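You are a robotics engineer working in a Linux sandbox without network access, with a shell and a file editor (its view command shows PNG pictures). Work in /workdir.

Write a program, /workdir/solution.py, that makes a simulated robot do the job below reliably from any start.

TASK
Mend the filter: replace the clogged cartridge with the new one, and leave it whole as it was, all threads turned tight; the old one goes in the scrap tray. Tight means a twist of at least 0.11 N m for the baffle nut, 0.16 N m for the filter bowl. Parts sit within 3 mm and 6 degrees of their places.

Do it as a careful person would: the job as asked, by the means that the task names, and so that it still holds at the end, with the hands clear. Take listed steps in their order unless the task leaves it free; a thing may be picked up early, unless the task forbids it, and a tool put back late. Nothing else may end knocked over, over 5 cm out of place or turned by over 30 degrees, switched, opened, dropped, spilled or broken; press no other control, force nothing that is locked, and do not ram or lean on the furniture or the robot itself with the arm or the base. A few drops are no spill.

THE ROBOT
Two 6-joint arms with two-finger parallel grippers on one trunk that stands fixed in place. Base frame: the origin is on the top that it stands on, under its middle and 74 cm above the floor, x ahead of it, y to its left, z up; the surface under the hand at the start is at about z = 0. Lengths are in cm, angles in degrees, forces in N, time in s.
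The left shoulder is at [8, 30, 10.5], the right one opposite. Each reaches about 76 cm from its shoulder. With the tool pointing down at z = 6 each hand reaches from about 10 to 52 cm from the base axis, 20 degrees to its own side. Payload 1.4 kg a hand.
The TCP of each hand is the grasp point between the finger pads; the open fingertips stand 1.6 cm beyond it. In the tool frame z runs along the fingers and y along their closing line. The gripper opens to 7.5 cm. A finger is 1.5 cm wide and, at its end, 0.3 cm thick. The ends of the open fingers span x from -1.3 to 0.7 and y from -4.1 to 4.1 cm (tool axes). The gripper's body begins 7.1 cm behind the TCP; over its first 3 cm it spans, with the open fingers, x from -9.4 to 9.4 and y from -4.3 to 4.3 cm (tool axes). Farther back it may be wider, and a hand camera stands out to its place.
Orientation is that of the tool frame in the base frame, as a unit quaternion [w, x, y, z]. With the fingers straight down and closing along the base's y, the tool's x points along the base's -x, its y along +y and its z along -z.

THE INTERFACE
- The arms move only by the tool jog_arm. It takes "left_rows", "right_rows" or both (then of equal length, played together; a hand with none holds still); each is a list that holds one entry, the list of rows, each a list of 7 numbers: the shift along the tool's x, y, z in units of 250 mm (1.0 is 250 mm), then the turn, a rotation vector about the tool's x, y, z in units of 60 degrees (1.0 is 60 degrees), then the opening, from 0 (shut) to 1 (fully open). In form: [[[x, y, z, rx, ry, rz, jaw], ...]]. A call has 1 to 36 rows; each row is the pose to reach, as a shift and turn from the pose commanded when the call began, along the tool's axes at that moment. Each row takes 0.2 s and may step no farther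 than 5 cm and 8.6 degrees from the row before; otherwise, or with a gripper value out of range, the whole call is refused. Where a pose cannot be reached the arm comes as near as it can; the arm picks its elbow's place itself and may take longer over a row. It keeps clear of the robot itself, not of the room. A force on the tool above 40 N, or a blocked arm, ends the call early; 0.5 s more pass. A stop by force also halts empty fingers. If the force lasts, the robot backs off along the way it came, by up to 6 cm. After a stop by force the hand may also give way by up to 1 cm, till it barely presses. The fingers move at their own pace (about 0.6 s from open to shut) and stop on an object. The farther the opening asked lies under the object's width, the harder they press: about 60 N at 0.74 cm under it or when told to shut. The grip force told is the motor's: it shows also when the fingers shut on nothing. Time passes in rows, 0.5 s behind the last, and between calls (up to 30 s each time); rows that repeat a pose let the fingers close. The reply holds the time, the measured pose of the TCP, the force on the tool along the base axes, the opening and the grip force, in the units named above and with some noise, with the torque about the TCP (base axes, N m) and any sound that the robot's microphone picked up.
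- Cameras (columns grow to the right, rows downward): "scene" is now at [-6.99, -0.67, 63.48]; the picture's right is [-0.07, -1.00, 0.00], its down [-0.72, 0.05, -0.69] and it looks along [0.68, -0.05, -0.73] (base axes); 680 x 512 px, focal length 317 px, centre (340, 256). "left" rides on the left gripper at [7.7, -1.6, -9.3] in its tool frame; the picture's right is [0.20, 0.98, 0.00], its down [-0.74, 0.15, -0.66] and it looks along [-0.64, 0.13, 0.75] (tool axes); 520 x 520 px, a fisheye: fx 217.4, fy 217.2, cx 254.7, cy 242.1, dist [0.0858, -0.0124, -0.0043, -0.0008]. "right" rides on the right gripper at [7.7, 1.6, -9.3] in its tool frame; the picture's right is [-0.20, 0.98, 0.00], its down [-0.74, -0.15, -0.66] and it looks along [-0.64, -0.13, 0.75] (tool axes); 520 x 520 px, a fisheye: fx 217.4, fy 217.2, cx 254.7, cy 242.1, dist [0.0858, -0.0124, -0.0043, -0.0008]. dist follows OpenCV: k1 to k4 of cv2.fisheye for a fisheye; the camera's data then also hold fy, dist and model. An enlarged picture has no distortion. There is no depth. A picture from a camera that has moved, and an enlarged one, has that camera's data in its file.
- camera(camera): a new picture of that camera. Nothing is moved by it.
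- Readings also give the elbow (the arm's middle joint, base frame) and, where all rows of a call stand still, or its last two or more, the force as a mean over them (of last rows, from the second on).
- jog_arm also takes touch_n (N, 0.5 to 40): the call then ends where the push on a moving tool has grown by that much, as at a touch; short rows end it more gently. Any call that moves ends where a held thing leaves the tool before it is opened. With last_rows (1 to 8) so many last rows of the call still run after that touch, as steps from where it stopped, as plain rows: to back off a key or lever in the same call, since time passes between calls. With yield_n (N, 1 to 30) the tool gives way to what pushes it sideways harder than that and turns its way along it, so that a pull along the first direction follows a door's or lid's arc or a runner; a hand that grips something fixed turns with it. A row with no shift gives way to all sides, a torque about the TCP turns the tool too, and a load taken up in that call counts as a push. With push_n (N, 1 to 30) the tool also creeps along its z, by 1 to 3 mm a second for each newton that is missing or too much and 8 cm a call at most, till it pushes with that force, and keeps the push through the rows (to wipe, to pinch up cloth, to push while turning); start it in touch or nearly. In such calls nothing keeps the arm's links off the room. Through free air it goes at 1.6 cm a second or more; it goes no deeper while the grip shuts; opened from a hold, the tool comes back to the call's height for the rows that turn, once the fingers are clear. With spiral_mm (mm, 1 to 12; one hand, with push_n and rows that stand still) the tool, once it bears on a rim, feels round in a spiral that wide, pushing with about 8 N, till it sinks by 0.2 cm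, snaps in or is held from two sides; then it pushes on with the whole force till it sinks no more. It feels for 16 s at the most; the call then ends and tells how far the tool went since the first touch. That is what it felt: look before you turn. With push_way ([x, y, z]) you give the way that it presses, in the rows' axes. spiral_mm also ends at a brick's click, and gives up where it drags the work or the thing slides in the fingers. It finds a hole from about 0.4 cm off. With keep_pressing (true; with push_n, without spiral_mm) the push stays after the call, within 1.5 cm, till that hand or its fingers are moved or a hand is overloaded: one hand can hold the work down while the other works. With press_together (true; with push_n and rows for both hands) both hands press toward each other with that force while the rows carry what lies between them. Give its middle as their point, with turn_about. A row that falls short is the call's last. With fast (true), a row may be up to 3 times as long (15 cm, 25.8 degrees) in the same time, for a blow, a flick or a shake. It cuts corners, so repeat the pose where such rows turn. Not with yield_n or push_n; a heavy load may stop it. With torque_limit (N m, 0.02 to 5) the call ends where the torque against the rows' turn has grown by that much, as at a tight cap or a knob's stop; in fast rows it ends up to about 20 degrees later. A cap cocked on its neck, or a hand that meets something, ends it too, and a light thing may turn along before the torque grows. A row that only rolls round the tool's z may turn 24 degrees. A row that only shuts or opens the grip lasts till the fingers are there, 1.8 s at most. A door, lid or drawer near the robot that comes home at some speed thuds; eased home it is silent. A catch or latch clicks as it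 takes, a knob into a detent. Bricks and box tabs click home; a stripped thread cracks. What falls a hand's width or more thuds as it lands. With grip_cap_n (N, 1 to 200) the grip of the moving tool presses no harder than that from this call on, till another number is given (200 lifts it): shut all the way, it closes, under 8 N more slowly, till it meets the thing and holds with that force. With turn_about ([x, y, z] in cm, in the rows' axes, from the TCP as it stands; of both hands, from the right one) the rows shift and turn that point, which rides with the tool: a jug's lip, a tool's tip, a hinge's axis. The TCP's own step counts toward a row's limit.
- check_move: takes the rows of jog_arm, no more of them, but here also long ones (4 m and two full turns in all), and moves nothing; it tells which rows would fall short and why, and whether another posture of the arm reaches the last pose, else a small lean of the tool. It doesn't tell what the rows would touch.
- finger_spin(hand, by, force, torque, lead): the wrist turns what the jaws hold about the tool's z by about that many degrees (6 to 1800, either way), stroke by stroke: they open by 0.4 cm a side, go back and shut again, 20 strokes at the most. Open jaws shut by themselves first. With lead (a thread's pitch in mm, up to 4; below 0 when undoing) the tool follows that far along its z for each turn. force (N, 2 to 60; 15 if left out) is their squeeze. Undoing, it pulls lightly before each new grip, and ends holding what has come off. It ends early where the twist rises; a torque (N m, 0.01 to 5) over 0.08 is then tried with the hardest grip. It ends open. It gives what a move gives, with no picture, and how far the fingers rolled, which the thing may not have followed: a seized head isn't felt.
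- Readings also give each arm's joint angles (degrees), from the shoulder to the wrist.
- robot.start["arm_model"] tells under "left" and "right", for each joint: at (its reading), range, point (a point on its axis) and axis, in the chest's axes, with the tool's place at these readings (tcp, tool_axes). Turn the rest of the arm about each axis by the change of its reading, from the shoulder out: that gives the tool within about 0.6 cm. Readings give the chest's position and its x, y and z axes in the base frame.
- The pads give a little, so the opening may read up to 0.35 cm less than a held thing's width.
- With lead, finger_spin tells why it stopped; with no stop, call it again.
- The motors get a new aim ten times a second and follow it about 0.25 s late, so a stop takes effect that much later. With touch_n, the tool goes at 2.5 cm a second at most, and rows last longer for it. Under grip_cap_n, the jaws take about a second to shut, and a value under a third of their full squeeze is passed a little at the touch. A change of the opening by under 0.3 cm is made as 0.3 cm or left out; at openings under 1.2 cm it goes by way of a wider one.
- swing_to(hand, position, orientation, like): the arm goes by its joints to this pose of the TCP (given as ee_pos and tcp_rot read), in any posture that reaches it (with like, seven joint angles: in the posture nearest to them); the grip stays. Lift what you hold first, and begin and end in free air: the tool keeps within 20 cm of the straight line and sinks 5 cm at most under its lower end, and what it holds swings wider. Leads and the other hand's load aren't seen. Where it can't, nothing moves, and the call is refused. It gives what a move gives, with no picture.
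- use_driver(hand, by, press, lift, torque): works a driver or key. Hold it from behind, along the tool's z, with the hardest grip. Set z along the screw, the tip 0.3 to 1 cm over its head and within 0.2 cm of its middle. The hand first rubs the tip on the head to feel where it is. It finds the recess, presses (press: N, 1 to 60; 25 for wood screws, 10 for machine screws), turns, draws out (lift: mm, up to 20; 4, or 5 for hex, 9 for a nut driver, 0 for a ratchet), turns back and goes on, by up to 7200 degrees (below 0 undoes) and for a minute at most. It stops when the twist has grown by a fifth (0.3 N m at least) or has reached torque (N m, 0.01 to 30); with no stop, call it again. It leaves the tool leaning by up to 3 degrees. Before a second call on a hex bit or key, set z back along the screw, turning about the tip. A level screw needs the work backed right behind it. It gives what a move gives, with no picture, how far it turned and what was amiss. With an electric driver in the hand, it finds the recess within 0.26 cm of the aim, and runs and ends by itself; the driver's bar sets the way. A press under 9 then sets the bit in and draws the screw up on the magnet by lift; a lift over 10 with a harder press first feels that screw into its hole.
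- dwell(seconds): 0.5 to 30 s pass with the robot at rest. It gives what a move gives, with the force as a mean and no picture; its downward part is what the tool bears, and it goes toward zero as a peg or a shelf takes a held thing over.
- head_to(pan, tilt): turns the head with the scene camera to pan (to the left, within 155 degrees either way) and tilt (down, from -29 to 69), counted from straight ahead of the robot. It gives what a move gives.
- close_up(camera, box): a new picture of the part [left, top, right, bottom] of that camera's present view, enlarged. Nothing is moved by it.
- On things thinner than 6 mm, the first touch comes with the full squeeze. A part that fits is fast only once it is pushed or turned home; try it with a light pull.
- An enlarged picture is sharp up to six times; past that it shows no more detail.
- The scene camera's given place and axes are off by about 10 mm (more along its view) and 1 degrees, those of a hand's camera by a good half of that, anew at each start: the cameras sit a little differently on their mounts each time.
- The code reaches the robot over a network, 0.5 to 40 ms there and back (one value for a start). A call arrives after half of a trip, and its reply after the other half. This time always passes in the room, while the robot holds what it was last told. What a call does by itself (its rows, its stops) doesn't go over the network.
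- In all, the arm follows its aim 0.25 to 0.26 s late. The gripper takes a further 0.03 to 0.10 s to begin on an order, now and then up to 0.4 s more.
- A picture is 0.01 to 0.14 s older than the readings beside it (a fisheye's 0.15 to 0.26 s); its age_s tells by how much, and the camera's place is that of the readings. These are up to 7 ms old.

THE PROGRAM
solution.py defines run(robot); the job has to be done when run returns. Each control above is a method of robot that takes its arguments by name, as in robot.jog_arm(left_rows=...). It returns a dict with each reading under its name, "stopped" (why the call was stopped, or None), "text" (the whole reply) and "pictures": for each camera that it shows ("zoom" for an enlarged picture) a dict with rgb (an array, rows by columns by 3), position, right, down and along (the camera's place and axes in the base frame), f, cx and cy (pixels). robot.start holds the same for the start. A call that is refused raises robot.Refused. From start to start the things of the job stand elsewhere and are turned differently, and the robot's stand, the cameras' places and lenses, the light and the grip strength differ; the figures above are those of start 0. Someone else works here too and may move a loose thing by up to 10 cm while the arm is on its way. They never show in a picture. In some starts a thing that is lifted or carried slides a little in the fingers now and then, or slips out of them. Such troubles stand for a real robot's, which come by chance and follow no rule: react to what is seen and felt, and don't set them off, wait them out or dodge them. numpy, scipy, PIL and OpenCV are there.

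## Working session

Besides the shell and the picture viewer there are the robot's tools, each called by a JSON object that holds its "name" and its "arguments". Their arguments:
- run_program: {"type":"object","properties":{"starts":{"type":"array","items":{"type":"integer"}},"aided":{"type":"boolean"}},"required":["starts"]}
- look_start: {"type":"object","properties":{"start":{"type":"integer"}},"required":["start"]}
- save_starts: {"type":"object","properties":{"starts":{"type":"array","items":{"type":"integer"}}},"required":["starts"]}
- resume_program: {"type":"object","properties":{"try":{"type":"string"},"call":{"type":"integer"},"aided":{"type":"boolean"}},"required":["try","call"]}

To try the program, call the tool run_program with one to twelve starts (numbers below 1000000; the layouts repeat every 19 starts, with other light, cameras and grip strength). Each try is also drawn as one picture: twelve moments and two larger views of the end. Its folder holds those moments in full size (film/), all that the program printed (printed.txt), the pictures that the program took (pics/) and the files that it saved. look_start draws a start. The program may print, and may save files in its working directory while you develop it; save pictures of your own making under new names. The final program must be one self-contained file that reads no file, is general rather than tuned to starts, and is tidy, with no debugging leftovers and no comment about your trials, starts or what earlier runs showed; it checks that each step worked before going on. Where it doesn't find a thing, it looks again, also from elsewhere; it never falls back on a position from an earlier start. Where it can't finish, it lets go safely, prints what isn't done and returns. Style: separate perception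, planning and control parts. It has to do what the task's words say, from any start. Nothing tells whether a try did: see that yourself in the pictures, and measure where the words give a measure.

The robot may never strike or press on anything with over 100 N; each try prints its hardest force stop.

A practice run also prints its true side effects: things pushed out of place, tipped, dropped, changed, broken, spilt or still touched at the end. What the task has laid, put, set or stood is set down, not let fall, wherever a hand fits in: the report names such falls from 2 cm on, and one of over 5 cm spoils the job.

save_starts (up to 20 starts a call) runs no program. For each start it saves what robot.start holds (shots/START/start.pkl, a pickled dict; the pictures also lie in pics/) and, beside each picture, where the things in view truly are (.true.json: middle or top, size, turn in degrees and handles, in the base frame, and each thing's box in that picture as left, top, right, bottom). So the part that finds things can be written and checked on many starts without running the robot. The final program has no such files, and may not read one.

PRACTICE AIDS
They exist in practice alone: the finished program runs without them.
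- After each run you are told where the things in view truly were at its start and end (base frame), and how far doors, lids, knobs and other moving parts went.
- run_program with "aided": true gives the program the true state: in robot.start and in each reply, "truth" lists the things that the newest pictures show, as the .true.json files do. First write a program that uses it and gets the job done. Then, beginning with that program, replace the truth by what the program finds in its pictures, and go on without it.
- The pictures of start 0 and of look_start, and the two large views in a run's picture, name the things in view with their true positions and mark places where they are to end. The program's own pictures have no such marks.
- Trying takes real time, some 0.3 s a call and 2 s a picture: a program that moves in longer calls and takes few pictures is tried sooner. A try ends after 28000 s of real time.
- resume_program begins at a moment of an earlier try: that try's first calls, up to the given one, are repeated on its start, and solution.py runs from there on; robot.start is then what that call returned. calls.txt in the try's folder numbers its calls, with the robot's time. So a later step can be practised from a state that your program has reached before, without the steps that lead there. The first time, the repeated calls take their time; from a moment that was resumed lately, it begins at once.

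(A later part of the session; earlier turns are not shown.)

```bash
cd /workdir; sed -n '/STEP put_on baffle/,$p' runs/034_start54/log.txt | grep -vE ' w 3\.[0-9]+ 0 | 1 \[|fix' | sed -E 's/lag \[([^|]*)\|[^]]*\]/\1/' | cut -c1-170 | head -70
```

```text
STEP put_on baffle nut t637 cpu 18 head (array([0. , 0. , 5.2]), -89.0, 0)
PLAN baffle nut left lean 20 yaw -67 merit 1.00
   l t640 11 [-7.47 -6.80 5.26 y-67 l20 s-0] 0.07 -0.04 0.25 F 0 0 0.9 Tz 0.01 w 4.71 0  
  CONFIRM baffle nut [-7.42 -7.01  0.8 ] score 0.57 ERR [ 0.18  0.09 -0.05] y-29.0 t0
   l t646 5 [-7.62 -6.62 3.31 y-67 l20 s0] -0.04 0.04 0.25 F -0 0 1.2 Tz -0.01 w 4.71 0  
   l t650 2 [-7.60 -6.69 3.76 y-68 l20 s-0] -0.03 -0.04 -0.26 F -0 0 -1.6 Tz -0.02 w 2.37 27  IN ERR [ 0.14  0.05 -0.  ] y-29.0 t0
   l t654 12 [-0.25 0.36 13.93 y-51 l20 s-0] -0.01 0.06 0.13 F -1 1 -0.7 Tz 0.0 w 2.37 27  IN ERR [0.09 0.16 0.06] y-12.0 t0
  HOLD baffle nut -0.02 score 0.56 expected ERR [-0.01  0.14  0.1 ] y-12.0 t0
   l t655 2 [-0.33 0.33 12.71 y-51 l20 s-0] -0.10 0.02 0.00 F 0 -1 1.1 Tz -0.04 w 2.37 27  IN ERR [0.01 0.13 0.05] y-12.0 t0
  HOLD baffle nut -0.04 score 0.53 expected ERR [-0.02  0.11  0.04] y-12.0 t0
   l t662 3 [0.06 0.68 12.21 y-51 l20 s-0] 0.04 0.06 0.05 F 0 0 0.1 Tz -0.04 w 2.37 26  IN ERR [0.01 0.07 0.04] y-12.0 t0
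   l t664 3 [0.14 0.69 12.10 y-51 l21 s-0] 0.12 0.07 0.08 F -0 0 0.8 Tz -0.01 w 2.37 26  IN ERR [0.09 0.08 0.03] y-12.0 t0
   l t666 3 [0.18 0.64 11.92 y-51 l20 s-0] 0.14 0.02 0.05 F -0 -0 0.6 Tz -0.01 w 2.37 26  IN ERR [0.03 0.13 0.06] y-12.0 t0
   l t667 3 [0.16 0.66 11.77 y-51 l20 s-0] 0.12 0.04 0.04 F -0 0 0.2 Tz 0.04 w 2.37 26  IN ERR [0.01 0.05 0.01] y-12.0 t0
   l t669 3 [0.17 0.64 11.73 y-51 l20 s-0] 0.11 0.02 0.14 F 1 -0 3.9 Tz -0.01 w 2.37 27  IN ERR [ 0.02  0.13 -0.03] y-12.0 t0
   l t670 3 [0.15 0.63 11.70 y-51 l21 s-0] 0.09 0.01 0.25 F -1 0 6.5 Tz -0.02 w 2.37 26  IN ERR [-0.    0.12 -0.06] y-12.0 t0
  SEAT baffle nut [0.  0.5] at [0.01 0.51] above rest 0.59 ERR [-0.    0.12 -0.06] y-12.0 t0
   l t671 2 [0.26 0.57 11.90 y-51 l21 s-0] 0.11 -0.06 -0.30 F -2 2 -1.6 Tz 0.01 w 2.37 26  IN ERR [0.01 0.06 0.04] y-12.0 t0
   l t678 3 [-0.28 0.34 11.74 y-51 l21 s-0] 0.03 -0.04 0.09 F 1 -1 1.0 Tz -0.02 w 2.37 26  IN ERR [-0.03  0.02  0.08] y-12.0 t0
   l t679 3 [-0.26 0.33 11.62 y-51 l21 s-0] 0.04 -0.04 0.11 F 1 -0 0.6 Tz -0.01 w 2.37 26  IN ERR [-0.01  0.01  0.06] y-12.0 t0
   l t681 3 [-0.27 0.32 11.44 y-51 l21 s-0] 0.02 -0.04 0.08 F 0 -0 1.5 Tz 0.01 w 2.37 26  IN ERR [-0.02  0.01  0.07] y-12.0 t0
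   l t682 3 [-0.27 0.33 11.43 y-51 l21 s-0] 0.02 -0.03 0.22 F -0 0 0.5 Tz -0.01 w 2.37 27  IN ERR [-0.02  0.02  0.06] y-12.0 t0
   l t684 3 [-0.30 0.35 11.15 y-51 l21 s-0] -0.02 0.00 0.09 F 1 -1 -0.3 Tz -0.05 w 2.37 26  IN ERR [-0.05  0.04 -0.02] y-12.0 t0
   l t685 3 [-0.28 0.34 11.10 y-51 l21 s-0] -0.00 0.00 0.19 F 2 -2 5.1 Tz 0.01 w 2.37 27  IN ERR [-0.03  0.03  0.04] y-12.0 t0
  SEAT baffle nut [0. 0.] at [-0.04 -0.  ] above rest -0.01 ERR [-0.03  0.03  0.04] y-12.0 t0
   l t689 9 [0.04 0.37 11.13 y-111 l20 s-0] -0.10 -0.00 0.10 F -3 3 3.1 Tz 0.04 w 2.37 26  IN ERR [-0.1   0.01  0.06] y-71.0 t0
  CONFIRM baffle nut [0.02 0.02 8.88] score 0.55 ERR [0.02 0.02 0.03] y-73.0 t0
   l t706 18 [0.15 0.46 11.18 y-110 l20 s0] 0.02 0.11 0.13 F -2 1 3.0 Tz 0.03 w 2.37 27  IN ERR [0.01 0.06 0.06] y168.0 t0
   l t719 18 [0.13 0.40 11.17 y-110 l20 s0] -0.00 0.05 0.15 F -3 2 0.5 Tz 0.05 w 2.37 27  IN ERR [-0.02 -0.    0.05] y49.0 t0
   l t731 18 [0.14 0.42 11.03 y-110 l20 s0] 0.00 0.07 0.04 F -3 2 1.4 Tz 0.01 w 2.37 28  IN ERR [0.   0.04 0.1 ] y-70.0 t0
   l t744 18 [0.08 0.40 11.04 y-110 l20 s0] -0.06 0.04 0.09 F -1 0 1.5 Tz 0.06 w 2.37 26  IN ERR [-0.05  0.04  0.09] y171.0 t0
   l t756 18 [0.21 0.45 11.06 y-111 l20 s0] 0.07 0.10 0.14 F -3 2 1.3 Tz 0.0 w 2.37 28  IN ERR [-0.04  0.04  0.04] y51.0 t1
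   l t769 18 [0.09 0.40 10.99 y-110 l20 s0] -0.05 0.04 0.10 F -2 1 3.5 Tz 0.04 w 2.34 27  IN ERR [-0.04  0.02  0.11] y-67.0 t0
  CONFIRM baffle nut [0.06 0.02 8.69] score 0.58 ERR [0.06 0.02 0.04] y-67.0 t0
   l t784 18 [0.10 0.36 10.95 y-111 l20 s0] -0.03 0.00 0.10 F -3 2 0.4 Tz 0.05 w 2.34 26  IN ERR [-0.03  0.    0.07] y172.0 t0
   l t796 18 [0.08 0.38 10.90 y-110 l20 s0] -0.06 0.03 0.08 F -1 0 1.9 Tz 0.04 w 2.34 26  IN ERR [-0.04  0.07  0.01] y53.0 t0
   l t809 18 [0.14 0.36 10.90 y-111 l20 s-0] 0.00 0.01 0.11 F -3 1 3.5 Tz 0.04 w 2.34 27  IN ERR [-0.1   0.01  0.07] y-66.0 t0
   l t822 18 [0.08 0.35 10.85 y-111 l20 s-0] -0.06 -0.00 0.10 F -2 1 0.9 Tz 0.03 w 2.34 26  IN ERR [-0.04  0.04  0.09] y174.0 t0
   l t834 18 [0.10 0.25 10.71 y-111 l20 s-0] -0.04 -0.10 -0.01 F -3 2 -0.0 Tz 0.04 w 2.97 28  IN ERR [-0.07  0.08  0.08] y54.0 t1
   l t846 18 [0.16 0.39 10.90 y-110 l20 s-0] 0.02 0.04 0.21 F -1 1 2.7 Tz 0.06 w 2.37 27  IN ERR [-0.11  0.05  0.01] y-65.0 t1
  CONFIRM baffle nut [0.17 0.02 8.49] score 0.57 ERR [0.17 0.02 0.04] y-65.0 t0
   l t860 18 [0.10 0.46 10.74 y-111 l20 s0] -0.03 0.11 0.09 F -1 -1 5.1 Tz 0.03 w 2.37 27  IN ERR [-0.04  0.06  0.03] y175.0 t0
   l t874 19 [0.07 0.56 10.69 y-110 l19 s0] -0.06 0.20 0.07 F -1 1 4.6 Tz 0.01 w 2.4 26  IN ERR [-0.14 -0.03 -0.  ] y156.0 t0
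   l t887 18 [0.07 0.41 10.68 y-110 l20 s0] -0.07 0.05 0.09 F -2 2 3.9 Tz 0.04 w 2.4 26  IN ERR [-0.06  0.05 -0.03] y35.0 t0
   l t902 19 [0.11 0.53 10.66 y-111 l20 s0] -0.02 0.18 0.11 F -2 2 4.1 Tz 0.03 w 2.37 27  IN ERR [-0.08  0.01 -0.06] y19.0 t0
   l t916 18 [0.10 0.52 10.61 y-111 l20 s0] -0.03 0.16 0.09 F -0 -1 9.8 Tz 0.02 w 2.37 27  IN ERR [-0.1  -0.04 -0.09] y21.0 t0
   l t929 18 [0.13 0.54 10.59 y-111 l19 s-0] 0.00 0.18 0.09 F -2 1 11.2 Tz 0.04 w 2.4 28  IN ERR [-0.17  0.1  -0.13] y18.0 t0
  CONFIRM baffle nut [0.26 0.03 8.3 ] score 0.57 ERR [ 0.16  0.13 -0.15] y15.0 t0
   l t947 18 [0.14 0.42 10.61 y-110 l20 s0] 0.01 0.07 0.11 F 1 -2 6.0 Tz 0.01 w 2.4 27  IN ERR [-0.08  0.18 -0.07] y-104.0 t0
   l t960 18 [0.05 0.46 10.60 y-110 l19 s0] -0.08 0.10 0.10 F -2 2 6.3 Tz 0.01 w 2.4 27  IN ERR [-0.2   0.14 -0.  ] y-112.0 t0
   l t974 19 [0.11 0.54 10.58 y-110 l20 s0] -0.02 0.18 0.08 F -0 1 8.1 Tz 0.03 w 2.4 26  IN ERR [-0.08  0.1   0.01] y-117.0 t0
   l t987 18 [0.12 0.37 10.62 y-111 l20 s0] -0.01 0.02 0.12 F -2 2 1.5 Tz 0.0 w 2.37 27  IN ERR [-0.09  0.15 -0.05] y123.0 t0
   l t1000 18 [0.12 0.40 10.60 y-111 l20 s0] -0.01 0.05 0.10 F -3 1 0.9 Tz 0.01 w 2.37 27  IN ERR [-0.1   0.15 -0.03] y3.0 t0
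TROUBLE the baffle nut does not get tight t1000
  TRUE bowl guard [ 6.4 10.5  3.7] -67.0 0
  TRUE filter bowl [ 4.6 21.   5.5] 123.0 0
  TRUE baffle nut [ 0.1 -0.1  9.1] 3.0 0
  TRUE cartridge [0.  0.  6.6] 44.0 0
  TRUE clogged cartridge [  4.4 -17.5   2.9] -144.0 0
  TRUE filter head [ 0.  -0.1  5.2] -90.0 0
  TRUE scrap tray [  4.5 -17.5   2.2] -90.0 0
```

```bash
cd /workdir; ls; wc -l src/*; cat dev/build.sh dev/over.sh dev/sum.sh; ls runs | tail -5
```

```text
__pycache__
dev
pics
runs
shots
solution.py
src
src_old
src_v1
src_v2
src_v3
start0
  115 src/a_head.py
  218 src/b_view.py
  215 src/c_part.py
  119 src/d_arm.py
  166 src/d_plan.py
   68 src/dbg.py
  214 src/e_hand.py
  470 src/f_job.py
 1585 total
#!/bin/bash
cd /workdir/src
cat [a-y]_*.py dbg.py "${@/#//workdir/dev/}" > /workdir/solution.py
python3 -m py_compile /workdir/solution.py
#!/bin/bash
for d in /workdir/runs/$1*; do echo "$(basename $d) $(grep -E '^(PULL|CLICK|TIGHT)' $d/log.txt | sed -E 's/filter |baffle |stroke |TIGHT |drag //g; s/ True//' | tr '\n' ';') seats: $(grep SEAT $d/log.txt | awk '{print $3}' | uniq -c | awk '{printf "%s ",$1}') slides: $(grep HOLD $d/log.txt | awk '$4<-0.22{printf "%s%s ",$3,$4}') low: $(grep HOLD $d/log.txt | awk '$6<0.3{printf "%s%s ",$3,$6}') search: $(grep -c SEARCH $d/log.txt) setb: $(grep -c SETBACK $d/log.txt) $(grep 'STEP end' $d/log.txt | awk '{print $3}')"; done
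#!/bin/bash
for d in /workdir/runs/$1*; do echo "== $(basename $d)"; grep -E "$2" $d/log.txt | cut -c1-${3:-170}; done
034_start55
034_start56
034_start57
034_start58
034_start59
```

```bash
cd /workdir; cat src/a_head.py src/b_view.py
```

```text
"""Replaces the clogged cartridge of the air filter on the service board.

Lengths are in cm and angles in degrees unless a name says otherwise.  Poses are
4 x 4 matrices in the board frame: its origin lies on the table under the filter,
x runs to the board's far edge and z up.
"""
from dataclasses import dataclass
from functools import cached_property
from itertools import chain, combinations, product

import cv2
import numpy as np
from scipy.ndimage import gaussian_filter, map_coordinates
from scipy.spatial.transform import Rotation

BOARD_HALF = (11.0, 25.0)
BOARD_TOP = 0.8
TRAY_HALF = (5.5, 4.25)
TRAY_HEIGHT = 2.8
TRAY_FLOOR = 0.4
FULL_OPENING = 7.5
CAMERA = np.array([7.7, 0.0, -9.3])       # about where a hand camera rides on its tool
FINGERTIP = np.array([0.52, 3.9, 1.44])   # the corner of an open finger that its camera sees
FINGER_SECTIONS = [(1.7, -0.7, 0.45), (-1.0, -3.2, 1.4), (-3.2, -6.0, 2.2), (-5.4, -9.5, 2.9)]   # z, back x, thickness
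UP = np.array([0.0, 0.0, 1.0])


class Trouble(Exception):
    """A step of the job that cannot be done."""


class Setback(Trouble):
    """A step that went wrong and may be tried again."""


# ---------------------------------------------------------------- geometry

def rotation(rotvec):
    return cv2.Rodrigues(np.asarray(rotvec, float))[0]


def rotvec_of(matrix):
    return Rotation.from_matrix(matrix[:3, :3]).as_rotvec()


def pose(position=(0, 0, 0), axes=None):
    matrix = np.eye(4)
    matrix[:3, 3] = position
    if axes is not None:
        matrix[:3, :3] = axes
    return matrix


def inverse(matrix):
    return pose(-matrix[:3, 3] @ matrix[:3, :3], matrix[:3, :3].T)


def transform(matrix, points):
    return np.asarray(points, float) @ matrix[:3, :3].T + matrix[:3, 3]


def unit(vectors):
    return vectors / np.maximum(np.linalg.norm(vectors, axis=-1, keepdims=True), 1e-12)


def nudged(matrix, step):
    """The pose shifted by step[:3] and turned in place by step[3:] (radians)."""
    return pose(matrix[:3, 3] + step[:3], rotation(step[3:]) @ matrix[:3, :3])


def difference(goal, start):
    """The step that nudges start to goal."""
    return np.r_[goal[:3, 3] - start[:3, 3], rotvec_of(goal[:3, :3] @ start[:3, :3].T)]


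def raised(matrix, height):
    return pose(height * UP) @ matrix


def upright(position, yaw=0.0):
    return pose(position, rotation(np.radians(yaw) * UP))


def yaw_of(matrix):
    return np.degrees(np.arctan2(-matrix[0, 1], matrix[1, 1]))


def tool_pose(position, yaw, lean):
    """Fingers down, the camera behind the heading yaw, the tips leaning out along it."""
    axes = np.diag([-1.0, 1.0, -1.0]) @ rotation([0.0, -np.radians(lean), 0.0])
    return upright(position, yaw) @ pose(axes=axes)


def line(start, goal, stride, turn=7.5):
    """Poses from start (left out) to goal, so many centimetres and degrees apart at most."""
    spin = np.radians(yaw_of(goal) - yaw_of(start)) * np.r_[0, 0, 0, UP]
    step = difference(nudged(goal, -spin), start)
    angle = np.degrees(np.linalg.norm(spin) + np.linalg.norm(step[3:]))
    count = int(max(np.linalg.norm(step[:3]) / stride, angle / turn)) + 1
    return [nudged(nudged(start, step * k / count), spin * k / count) for k in range(1, count + 1)]


def is_on_axis(point):
    """Whether a point lies on or over the filter."""
    return np.hypot(*point[:2]) < 1.5


def box_distance(beyond):
    """The signed distance to a box, from how far a point lies beyond each pair of its faces."""
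    return np.linalg.norm(np.maximum(beyond, 0), axis=-1) + np.minimum(beyond.max(axis=-1), 0)


def cross_matrix(v):
    return np.array([[0, -v[2], v[1]], [v[2], 0, -v[0]], [-v[1], v[0], 0]])


# -------------------------------------------------------------- perception

class View:
    """A picture with its camera's model and pose."""

    def __init__(self, picture, camera_pose=None):
        self.rgb = picture["rgb"]
        self.focal = np.array([picture["f"], picture.get("fy", picture["f"])])
        self.centre = np.array([picture["cx"], picture["cy"]]) - 0.5
        self.dist = picture.get("dist")
        axes = np.array([picture["right"], picture["down"], picture["along"]]).T
        self.told = pose(picture["position"], Rotation.from_matrix(axes).as_matrix())
        self.pose = self.told if camera_pose is None else camera_pose
        self.smooth = gaussian_filter(self.rgb.astype(np.float32), (0.8, 0.8, 0)) + 4
        self.hidden = cv2.dilate(np.uint8(self.smooth.max(axis=-1) < 10), np.ones((7, 7))) > 0
        self.board_colour = None

    def pixels(self, in_camera):
        if self.dist is None:
            flat = in_camera[..., :2] / np.maximum(in_camera[..., 2:], 1e-3)
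        else:
            radius = np.hypot(in_camera[..., 0], in_camera[..., 1]) + 1e-9
            angle = np.arctan2(radius, in_camera[..., 2])
            bend = np.polyval([*self.dist[::-1], 1.0], np.minimum(angle, 1.4) ** 2)
            flat = in_camera[..., :2] * (angle * bend / radius)[..., None]
        return flat * self.focal + self.centre

    def project(self, points, camera_pose=None):
        camera_pose = self.pose if camera_pose is None else camera_pose
        return self.pixels(transform(inverse(camera_pose), points))

    def sample(self, pixels):
        """Smoothed colours at these pixels; black outside the picture."""
        where = [pixels[..., 1], pixels[..., 0]]
        return np.stack([map_coordinates(self.smooth[..., c], where, order=1, cval=4.0)
                         for c in range(3)], axis=-1)

    def hide(self, points):
        """Leaves what lies behind the hull of these points out of all fits."""
        pixels = np.int32(np.round(np.clip(self.project(points), -4000, 4000)))
        self.hidden |= cv2.fillConvexPoly(np.zeros(self.hidden.shape, np.uint8), cv2.convexHull(pixels), 1) > 0

    def hide_fingers(self, tool, opening):
        for side in (-1, 1):
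            sections = [[(x, side * (opening / 2 + y), z) for x in (back, 0.8) for y in (-0.05, thick)]
                        for z, back, thick in FINGER_SECTIONS]
            for near, far in zip(sections, sections[1:]):
                self.hide(transform(tool, near + far))

    def measure_board_colour(self):
        pixels = self.project(plane_grid((0, 0), 10, 24, BOARD_TOP, 1.0).reshape(-1, 3))
        is_open = map_coordinates(self.hidden, pixels.T[::-1], order=0, cval=1) == 0
        return np.median(self.sample(pixels[is_open]), axis=0)

    @cached_property
    def tones(self):
        """How light and how warm each pixel is, compared with the board; NaN where hidden."""
        colours = self.smooth / self.board_colour
        tones = np.float32(np.stack([np.log(colours).mean(axis=-1), warmth(colours)], axis=-1))
        tones[self.hidden] = np.nan
        return tones

    def resample(self, points):
        """The picture as it falls on a grid of points."""
        pixels = self.project(points).astype(np.float32)
        return cv2.remap(self.smooth, pixels[..., 0], pixels[..., 1], cv2.INTER_LINEAR,
                         borderValue=(4, 4, 4))


def warmth(colours):
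    """About 0 on the board, below -0.4 on the blue table, above 0.7 on the yellow tray."""
    return np.log(colours[..., 0] / colours[..., 2])


def plane_grid(centre, half_x, half_y, height, step):
    x, y = np.meshgrid(np.arange(-half_x, half_x + step / 2, step),
                       np.arange(-half_y, half_y + step / 2, step), indexing="ij")
    return np.stack([centre[0] + x, centre[1] + y, np.full_like(x, height)], axis=-1)


def rectangle(half, height, step):
    """Points along the sides of a level rectangle, and the outward direction at each."""
    points, outward = [], []
    for axis, sign in product((0, 1), (-1, 1)):
        along = np.arange(-half[1 - axis] + step, half[1 - axis] - 0.8 * step, step)
        side = np.full((len(along), 3), height)
        side[:, axis], side[:, 1 - axis] = sign * half[axis], along
        points.append(side)
        outward.append(np.tile(sign * np.eye(3)[axis], (len(along), 1)))
    return np.vstack(points), np.vstack(outward)


def image_normals(view, points, outward, tangents):
    """Where edge points fall in the picture, and the outward normal of the edge there."""
    pixels = view.project(points)
    along = unit(view.project(points + 0.01 * tangents) - pixels)
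    normals = np.c_[along[:, 1], -along[:, 0]]
    away = ((view.project(points + 0.01 * outward) - pixels) * normals).sum(axis=1)
    return pixels, normals * np.where(away < 0, -1.0, 1.0)[:, None]


def peak_offsets(strength, offsets):
    """For each row: the offset of its highest peak, between samples, and that peak's height."""
    rows = np.arange(len(strength))
    best = strength[:, 1:-1].argmax(axis=1) + 1
    before, top, after = (strength[rows, best + k] for k in (-1, 0, 1))
    shift = 0.5 * (before - after) / np.minimum(before - 2 * top + after, -1e-6)
    is_peak = (before > 0) & (after > 0) & (top >= before) & (top >= after)
    return offsets[best] + np.clip(shift, -1, 1) * (offsets[1] - offsets[0]), top * is_peak


def robust_step(residuals, size, scale, stiffness):
    """One Gauss-Newton step that discounts outliers; also the residuals and the information."""
    now = residuals(np.zeros(size))
    slopes = np.array([(residuals(1e-4 * e) - now) / 1e-4 for e in np.eye(size)]).T
    weights = 1 / (1 + (now / scale) ** 2)
    information = slopes.T @ (slopes * weights[:, None]) + np.diag(stiffness)
    return -np.linalg.solve(information, slopes.T @ (weights * now)), now, information


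def locate_camera(view, reach):
    """Sets the view's pose from the board's edges, sought up to reach pixels away.

    Returns the covariance of that pose, or None if the edges were not found.
    """
    points, outward = rectangle(BOARD_HALF, BOARD_TOP, 0.5)
    tangents = np.cross(UP, outward)
    spans = [span for span in (36, 24, 14, 8) if span <= reach] + [5, 3, 3]
    for span in spans:
        pixels, normals = image_normals(view, points, outward, tangents)
        offsets = np.arange(-span - 4, span + 4.1, 0.5)
        colours = view.sample(pixels[:, None] + offsets[:, None] * normals[:, None])
        tint, lit = warmth(colours), colours.max(axis=-1) > 22
        inner, outer = tint[:, :-12], tint[:, 12:]
        is_rim = ((inner > -0.25) & (inner < 0.5) & (outer < inner - 0.22)
                  & lit[:, :-12] & lit[:, 12:])
        fall = (colours[:, 5:-7, 0] - colours[:, 7:-5, 0]) * is_rim
        found, height = peak_offsets(fall, offsets[6:-6])
        seen = height > 4
        if seen.sum() < 40:
            return None
        targets = (pixels + found[:, None] * normals)[seen]

        def misses(step):
            moved = view.project(points[seen], nudged(view.pose, step))
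            return ((moved - targets) * normals[seen]).sum(axis=1)

        for scale in (span / 2, span / 4, span / 8):
            step, miss, information = robust_step(misses, 6, scale, [1] * 3 + [100] * 3)
            view.pose = nudged(view.pose, step)
    if (np.abs(miss) < 0.5).sum() < max(40, 0.6 * seen.sum()):
        return None
    return 0.5 ** 2 * np.linalg.inv(information)


def find_board(view):
    """The board's pose in the robot's base frame, from a picture of the scene camera."""
    step, centre = 0.5, (36.0, 0.0)
    tint = np.clip(warmth(view.resample(plane_grid(centre, 40, 60, BOARD_TOP, step))), -0.5, -0.1)
    points, outward = rectangle(BOARD_HALF, BOARD_TOP, 0.5)
    best = (-np.inf, None)
    for yaw in np.arange(-30, 31, 3):
        turn = rotation(np.radians(yaw) * UP)
        kernel = np.zeros((101, 131), np.float32)
        for side in (-1, 1):
            cells = np.round((points + side * outward) @ turn.T / step).astype(int)
            np.add.at(kernel, (cells[:, 0] + 50, cells[:, 1] + 65), -side)
        score = cv2.filter2D(tint, -1, kernel)
        i, j = np.unravel_index(score.argmax(), score.shape)
        if score[i, j] > best[0]:
            best = (score[i, j], pose([centre[0] - 40 + i * step, -60 + j * step, 0], turn))
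    view.pose = inverse(best[1]) @ view.told
    if locate_camera(view, 14) is None:
        return None
    tilted = view.told @ inverse(view.pose)
    sight = tilted[:3, 3] - view.told[:3, 3]
    foot = view.told[:3, 3] - sight * view.told[2, 3] / sight[2]
    return pose(foot, rotation(np.arctan2(tilted[1, 0], tilted[0, 0]) * UP))


def find_camera_mount(view):
    """The hand camera's pose on the tool, from the tips of the open fingers.

    The view's pose must be the nominal mount.  Returns None if the tips do not agree.
    """
    camera, middle = view.pose[:3, 3], FINGERTIP * [1, 0, 1]
    across = np.array([0.0, 1.0, 0.0])
    onward = np.cross(across, unit((middle - camera) * [1, 0, 1]))
    a, b = np.meshgrid(np.arange(-256, 256) * 0.025, np.arange(80, -88, -1) * 0.025)
    grid = middle + a[..., None] * across + b[..., None] * onward
    brightness = view.resample(grid).max(axis=-1)
    sights = []
    for half in (np.s_[:, :256], np.s_[:, 256:]):
        patch = brightness[half]
        level = (np.percentile(patch[-25:], 12) + np.median(patch[:70])) / 2
        for _ in range(2):
            dark = cv2.morphologyEx(np.uint8(patch < level), cv2.MORPH_OPEN, np.ones((5, 5)))
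            count, labels = cv2.connectedComponents(dark)
            sizes = np.bincount(labels[-1], minlength=count)[1:]
            if not sizes.any():
                return None
            rows, columns = np.nonzero(labels == sizes.argmax() + 1)
            top = rows.min()
            tip, shank = rows < top + 8, (rows > top + 10) & (rows < top + 25)
            column = int(columns[tip].mean())
            if top < 15 or not shank.any() or not 15 <= column <= 240:
                return None
            level = (np.median(patch[rows[shank], columns[shank]])
                     + np.median(patch[top - 14:top - 5, column - 15:column + 15])) / 2
        sights.append(unit(grid[half][rows[tip], columns[tip]].mean(axis=0) - camera))
    tips = [FINGERTIP * [1, -1, 1], FINGERTIP]
    crosswise = [np.eye(3) - np.outer(sight, sight) for sight in sights]
    place = np.linalg.solve(sum(crosswise), sum(m @ tip for m, tip in zip(crosswise, tips)))
    if np.linalg.norm(crosswise[0] @ (place - tips[0])) > 0.09 or np.linalg.norm(place - camera) > 3:
        return None
    return pose(place, view.pose[:3, :3])
```

```bash
cd /workdir; cat src/c_part.py
```

```text
# A tone: how light and how warm a surface is beside the board, and the spread of each.
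BLUE = (-0.55, -0.8, 0.3, 0.25)
CLEAR = (0.0, -0.26, 0.3, 0.1)
BLACK = (-1.15, -0.42, 0.3, 0.3)
BROWN = (-0.65, 0.25, 0.35, 0.15)
WHITE = (0.4, -0.08, 0.3, 0.06)
YELLOW = (-0.35, 0.8, 0.6, 0.28)
ANY = (0.0, 0.0, np.inf, np.inf)
EDGE_CONTRAST = (0.1, 0.06)


@dataclass(frozen=True, eq=False)
class Part:
    """A round part: cylinders (radius, foot, top, tone) on its own z axis, and how it is held."""
    name: str
    cylinders: tuple
    seat: float             # the height of its foot in the finished filter
    hold: float             # how far above its foot it is gripped
    depth: float            # how far beyond the TCP the fingers take it
    width: float            # the opening that the gripper reads on it
    squeeze: float          # N
    score: float            # the least outline score at which it counts as seen
    bore: float = 0.0       # the radius of a hole in its top that shows as an edge

    @property
    def radius(self):
        return max(cylinder[0] for cylinder in self.cylinders)

    @property
    def height(self):
        return max(cylinder[2] for cylinder in self.cylinders)

    @property
    def slack(self):
        """How far it can slide down before it leaves the fingers."""
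        return max(top for radius, _, top, _ in self.cylinders if radius > 1) - self.hold - self.depth + 1.9

    def rims(self):
        """Points round the foot and the top of each cylinder."""
        angles = np.linspace(0, 2 * np.pi, 12, endpoint=False)
        return np.array([(radius * np.cos(angle), radius * np.sin(angle), height)
                         for radius, foot, top, _ in self.cylinders for height in (foot, top) for angle in angles])

    def distance(self, points):
        beyond = np.c_[np.hypot(points[:, 0], points[:, 1]), np.abs(points[:, 2] - self.height / 2)]
        return box_distance(beyond - (self.radius, self.height / 2))

    def outline(self, eyes):
        """The silhouette seen from each eye: points, the outward directions, the tones inside."""
        points, outward, tones = [], [], []
        bearing = np.arctan2(eyes[:, 1:2], eyes[:, 0:1])
        distance, level = np.hypot(eyes[:, 1:2], eyes[:, 0:1]), eyes[:, 2:]
        spread = np.linspace(-0.94, 0.94, 14)

        def add(radius, angles, heights, sideways, upward, tone):
            angles, heights, upward = np.broadcast_arrays(bearing + angles, heights, upward)
            cos, sin = np.cos(angles), np.sin(angles)
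            points.append(np.stack([radius * cos, radius * sin, heights], axis=-1))
            outward.append(np.stack([sideways * cos, sideways * sin, upward], axis=-1))
            tones.extend([tone] * angles.shape[1])

        for radius, foot, top, tone in self.cylinders:
            graze = np.arccos(np.minimum(radius / distance, 0.999))
            count = int(np.clip(5 * (top - foot) / radius, 1, 12))
            for side in (-1, 1):
                add(radius, side * graze, foot + (top - foot) * (np.arange(count) + 0.5) / count, 1, 0, tone)
            for height, upward in ((foot, -1), (top, 1)):
                if height in (0, self.height):
                    is_cap_seen = upward * (level - height) > 0
                    angles = np.where(is_cap_seen, np.pi + spread * (np.pi - graze), spread * graze)
                    add(radius, angles, height, 1, upward, tone)
        add(radius, spread * graze, self.height, 1, -1, ANY)
        if self.bore:
            add(self.bore, np.linspace(0, 2 * np.pi, 14, endpoint=False), self.height, -1, 0, tone)
        return np.concatenate(points, axis=1), np.concatenate(outward, axis=1), np.array(tones)


class Tray:
    """The scrap tray, an open box with its long side along its own x."""
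    name = "scrap tray"
    height = TRAY_HEIGHT
    radius = TRAY_HALF[0]
    score = 0.5

    @staticmethod
    def rims():
        return np.vstack([rectangle(TRAY_HALF, height, 0.7)[0] for height in (0.0, TRAY_HEIGHT)])

    @staticmethod
    def distance(points):
        from_wall = np.abs(box_distance(np.abs(points[:, :2]) - TRAY_HALF) + 0.15) - 0.15
        return box_distance(np.c_[from_wall, points[:, 2] - TRAY_HEIGHT])

    @staticmethod
    def outline(eyes):
        points, outward = rectangle(TRAY_HALF, 0.0, 1.0)
        is_far = ((eyes[:, None] - points) * outward).sum(axis=-1, keepdims=True) < 0
        points = points + np.where(is_far, TRAY_HEIGHT * UP, -0.3 * outward)
        return points, outward + (2 * is_far - 1) * UP, np.tile(YELLOW, (len(outward), 1))


GUARD = Part("bowl guard", ((2.6, 0.0, 5.8, BLUE),),
             seat=5.0, hold=4.1, depth=0.6, width=5.1, squeeze=30, score=0.3)
BOWL = Part("filter bowl", ((1.97, 0.0, 0.6, CLEAR), (2.2, 0.6, 6.3, CLEAR),
                            (0.66, 8.15, 8.6, BLACK), (0.38, 8.6, 9.4, BLACK)),
            seat=4.3, hold=3.7, depth=0.6, width=4.3, squeeze=25, score=0.25)
NUT = Part("baffle nut", ((1.6, 0.0, 0.3, BLACK), (1.22, 0.3, 1.5, BLACK)),
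           seat=8.3, hold=1.22, depth=1.1, width=2.4, squeeze=28, score=0.3)
OLD = Part("clogged cartridge", ((1.3, 0.0, 3.4, BROWN),),
           seat=4.9, hold=2.3, depth=0.6, width=2.55, squeeze=15, score=0.25)
NEW = Part("new cartridge", ((1.3, 0.0, 3.4, WHITE),),
           seat=4.9, hold=2.3, depth=0.6, width=2.55, squeeze=15, score=0.28, bore=0.75)
TRAY = Tray()


def outline_scores(view, part, poses, gap, edges=0.0):
    """For each pose of the part: how well its outline shows, from -1 to 1.

    The tones are compared gap centimetres inside and outside the outline.  edges is the
    share that any edge along the outline earns, whatever its tones.
    """
    to_camera = inverse(view.pose) @ poses
    turns, shifts = to_camera[:, :3, :3], to_camera[:, :3, 3]
    points, outward, tones = part.outline(-np.einsum("nij,ni->nj", turns, shifts))
    points = points @ turns.transpose(0, 2, 1) + shifts[:, None]
    outward, sight = outward @ turns.transpose(0, 2, 1), unit(points)
    outward = unit(outward - sight * (outward * sight).sum(axis=-1, keepdims=True))

    def tones_at(direction):
        pixels = np.float32(view.pixels(points + gap * direction))
        return cv2.remap(view.tones, pixels, None, cv2.INTER_LINEAR, borderValue=(np.nan, np.nan))

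    def unlikeness(seen):
        return np.minimum(np.linalg.norm((seen - tones[:, :2]) / tones[:, 2:], axis=-1), 3.0)

    inside, outside = tones_at(-outward), tones_at(outward)
    contrast = np.tanh(unlikeness(outside) - unlikeness(inside))
    if edges:
        along = np.cross(sight, outward)
        across, lengthwise = (np.linalg.norm(change / EDGE_CONTRAST, axis=-1)
                              for change in (outside - inside, tones_at(along) - tones_at(-along)))
        sharpness = (across - lengthwise) / (across + 1)
        contrast = (1 - edges) * contrast + edges * sharpness
    return np.nansum(contrast, axis=1) / np.maximum(np.isfinite(contrast).sum(axis=1), 0.6 * len(tones))


def fit_part(view, part, start, spans, pivot=(0, 0, 0), edges=0.4):
    """The pose near start where the part's outline shows best, and its score.

    spans tells how far it may lie off along its own axes and be turned about them.
    """
    spans = np.array(spans, float)
    lever = np.array([1, 1, 1, *[np.radians(max(part.height / 2, part.radius))] * 3])
    pixel = np.linalg.norm(start[:3, 3] - view.pose[:3, 3]) / view.focal[0]
    finest = max(0.05, 0.02 * part.radius, 1.3 * pixel)
    chance = np.random.default_rng(0)
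    steps = np.vstack([0 * spans, chance.uniform(-1, 1, (300 * np.count_nonzero(spans), 6)) * spans])
    for gap in np.maximum([0.2, 0.15, 0.11, 0.08, 0.06, 0, 0, 0], finest):
        poses = np.tile(np.eye(4), (len(steps), 1, 1))
        poses[:, :3, :3] = Rotation.from_rotvec(steps[:, 3:], degrees=True).as_matrix()
        poses[:, :3, 3] = steps[:, :3] + pivot - poses[:, :3, :3] @ pivot
        poses = start @ poses
        scores = outline_scores(view, part, poses, gap, edges)
        order = np.argsort(-scores)
        best = steps[order[:24]]
        scatter = np.cov(best.T) + np.diag((spans > 0) * (0.15 * gap / lever) ** 2)
        fresh = best[chance.integers(0, 12, 300)] + chance.multivariate_normal(np.zeros(6), scatter, 300)
        steps = np.vstack([best, 0 * spans, np.clip(fresh, -spans, spans)])
    return poses[order[0]], scores[order[0]]


def search_part(view, part, stances, spots):
    """The best pose of the part in one of these stances on one of these spots, and its score."""
    candidates = []
    for stance in stances:
        poses = np.tile(stance, (len(spots), 1, 1))
        poses[:, :3, 3] += spots
        scores = outline_scores(view, part, poses, 0.25 * np.sqrt(part.radius))
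        candidates += [(scores[k], poses[k]) for k in np.argsort(-scores)[:4]]
    candidates.sort(key=lambda candidate: -candidate[0])
    fits = [fit_part(view, part, start, (0, 0, 0.2, 0, 0, 0) if is_on_axis(start[:3, 3]) else level_spans(part, start, 0.6))
            for _, start in candidates[:4]]
    return max(fits, key=lambda fit: fit[1])


def level_spans(part, part_pose, shift):
    """The spans of a fit in which the part only slides and turns on what it rests on."""
    upward = np.abs(part_pose[2, :3]) > 0.7
    shows_turn = part is TRAY or not upward[2]
    return [*(shift * ~upward), *(12 * upward * shows_turn)]


def slide_of(view, part, expected):
    """How far a held part hangs below the pose expected of it, or None if it does not show."""
    reach = part.slack / 2 + 0.3
    place, score = fit_part(view, part, raised(expected, 0.3 - reach), (0.1, 0.1, reach, 0, 0, 0), edges=0.6)
    debug_hold(view, part, expected, place, score)
    return expected[2, 3] - place[2, 3] if score > part.score else None


def head_rise(before, after):
    """How far the filter's head has risen between two pictures of one camera."""
    angles = np.linspace(-1.2, 1.2, 90) + np.arctan2(before.pose[1, 3], before.pose[0, 3])
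    ring = np.c_[np.cos(angles), np.sin(angles), 0 * angles]
    ring *= 2.6 / np.abs(ring).max(axis=1, keepdims=True)
    wall = ring[:, None] + np.linspace(2.7, 4.4, 24)[:, None] * UP

    def texture(view, rise):
        light = np.log(view.resample(wall + rise * UP).sum(axis=-1))
        return unit((light - light.mean(axis=1, keepdims=True)).ravel())

    rises = np.arange(-0.3, 1.2, 0.025)
    return rises[np.argmax([texture(before, 0) @ texture(after, rise) for rise in rises])]
```

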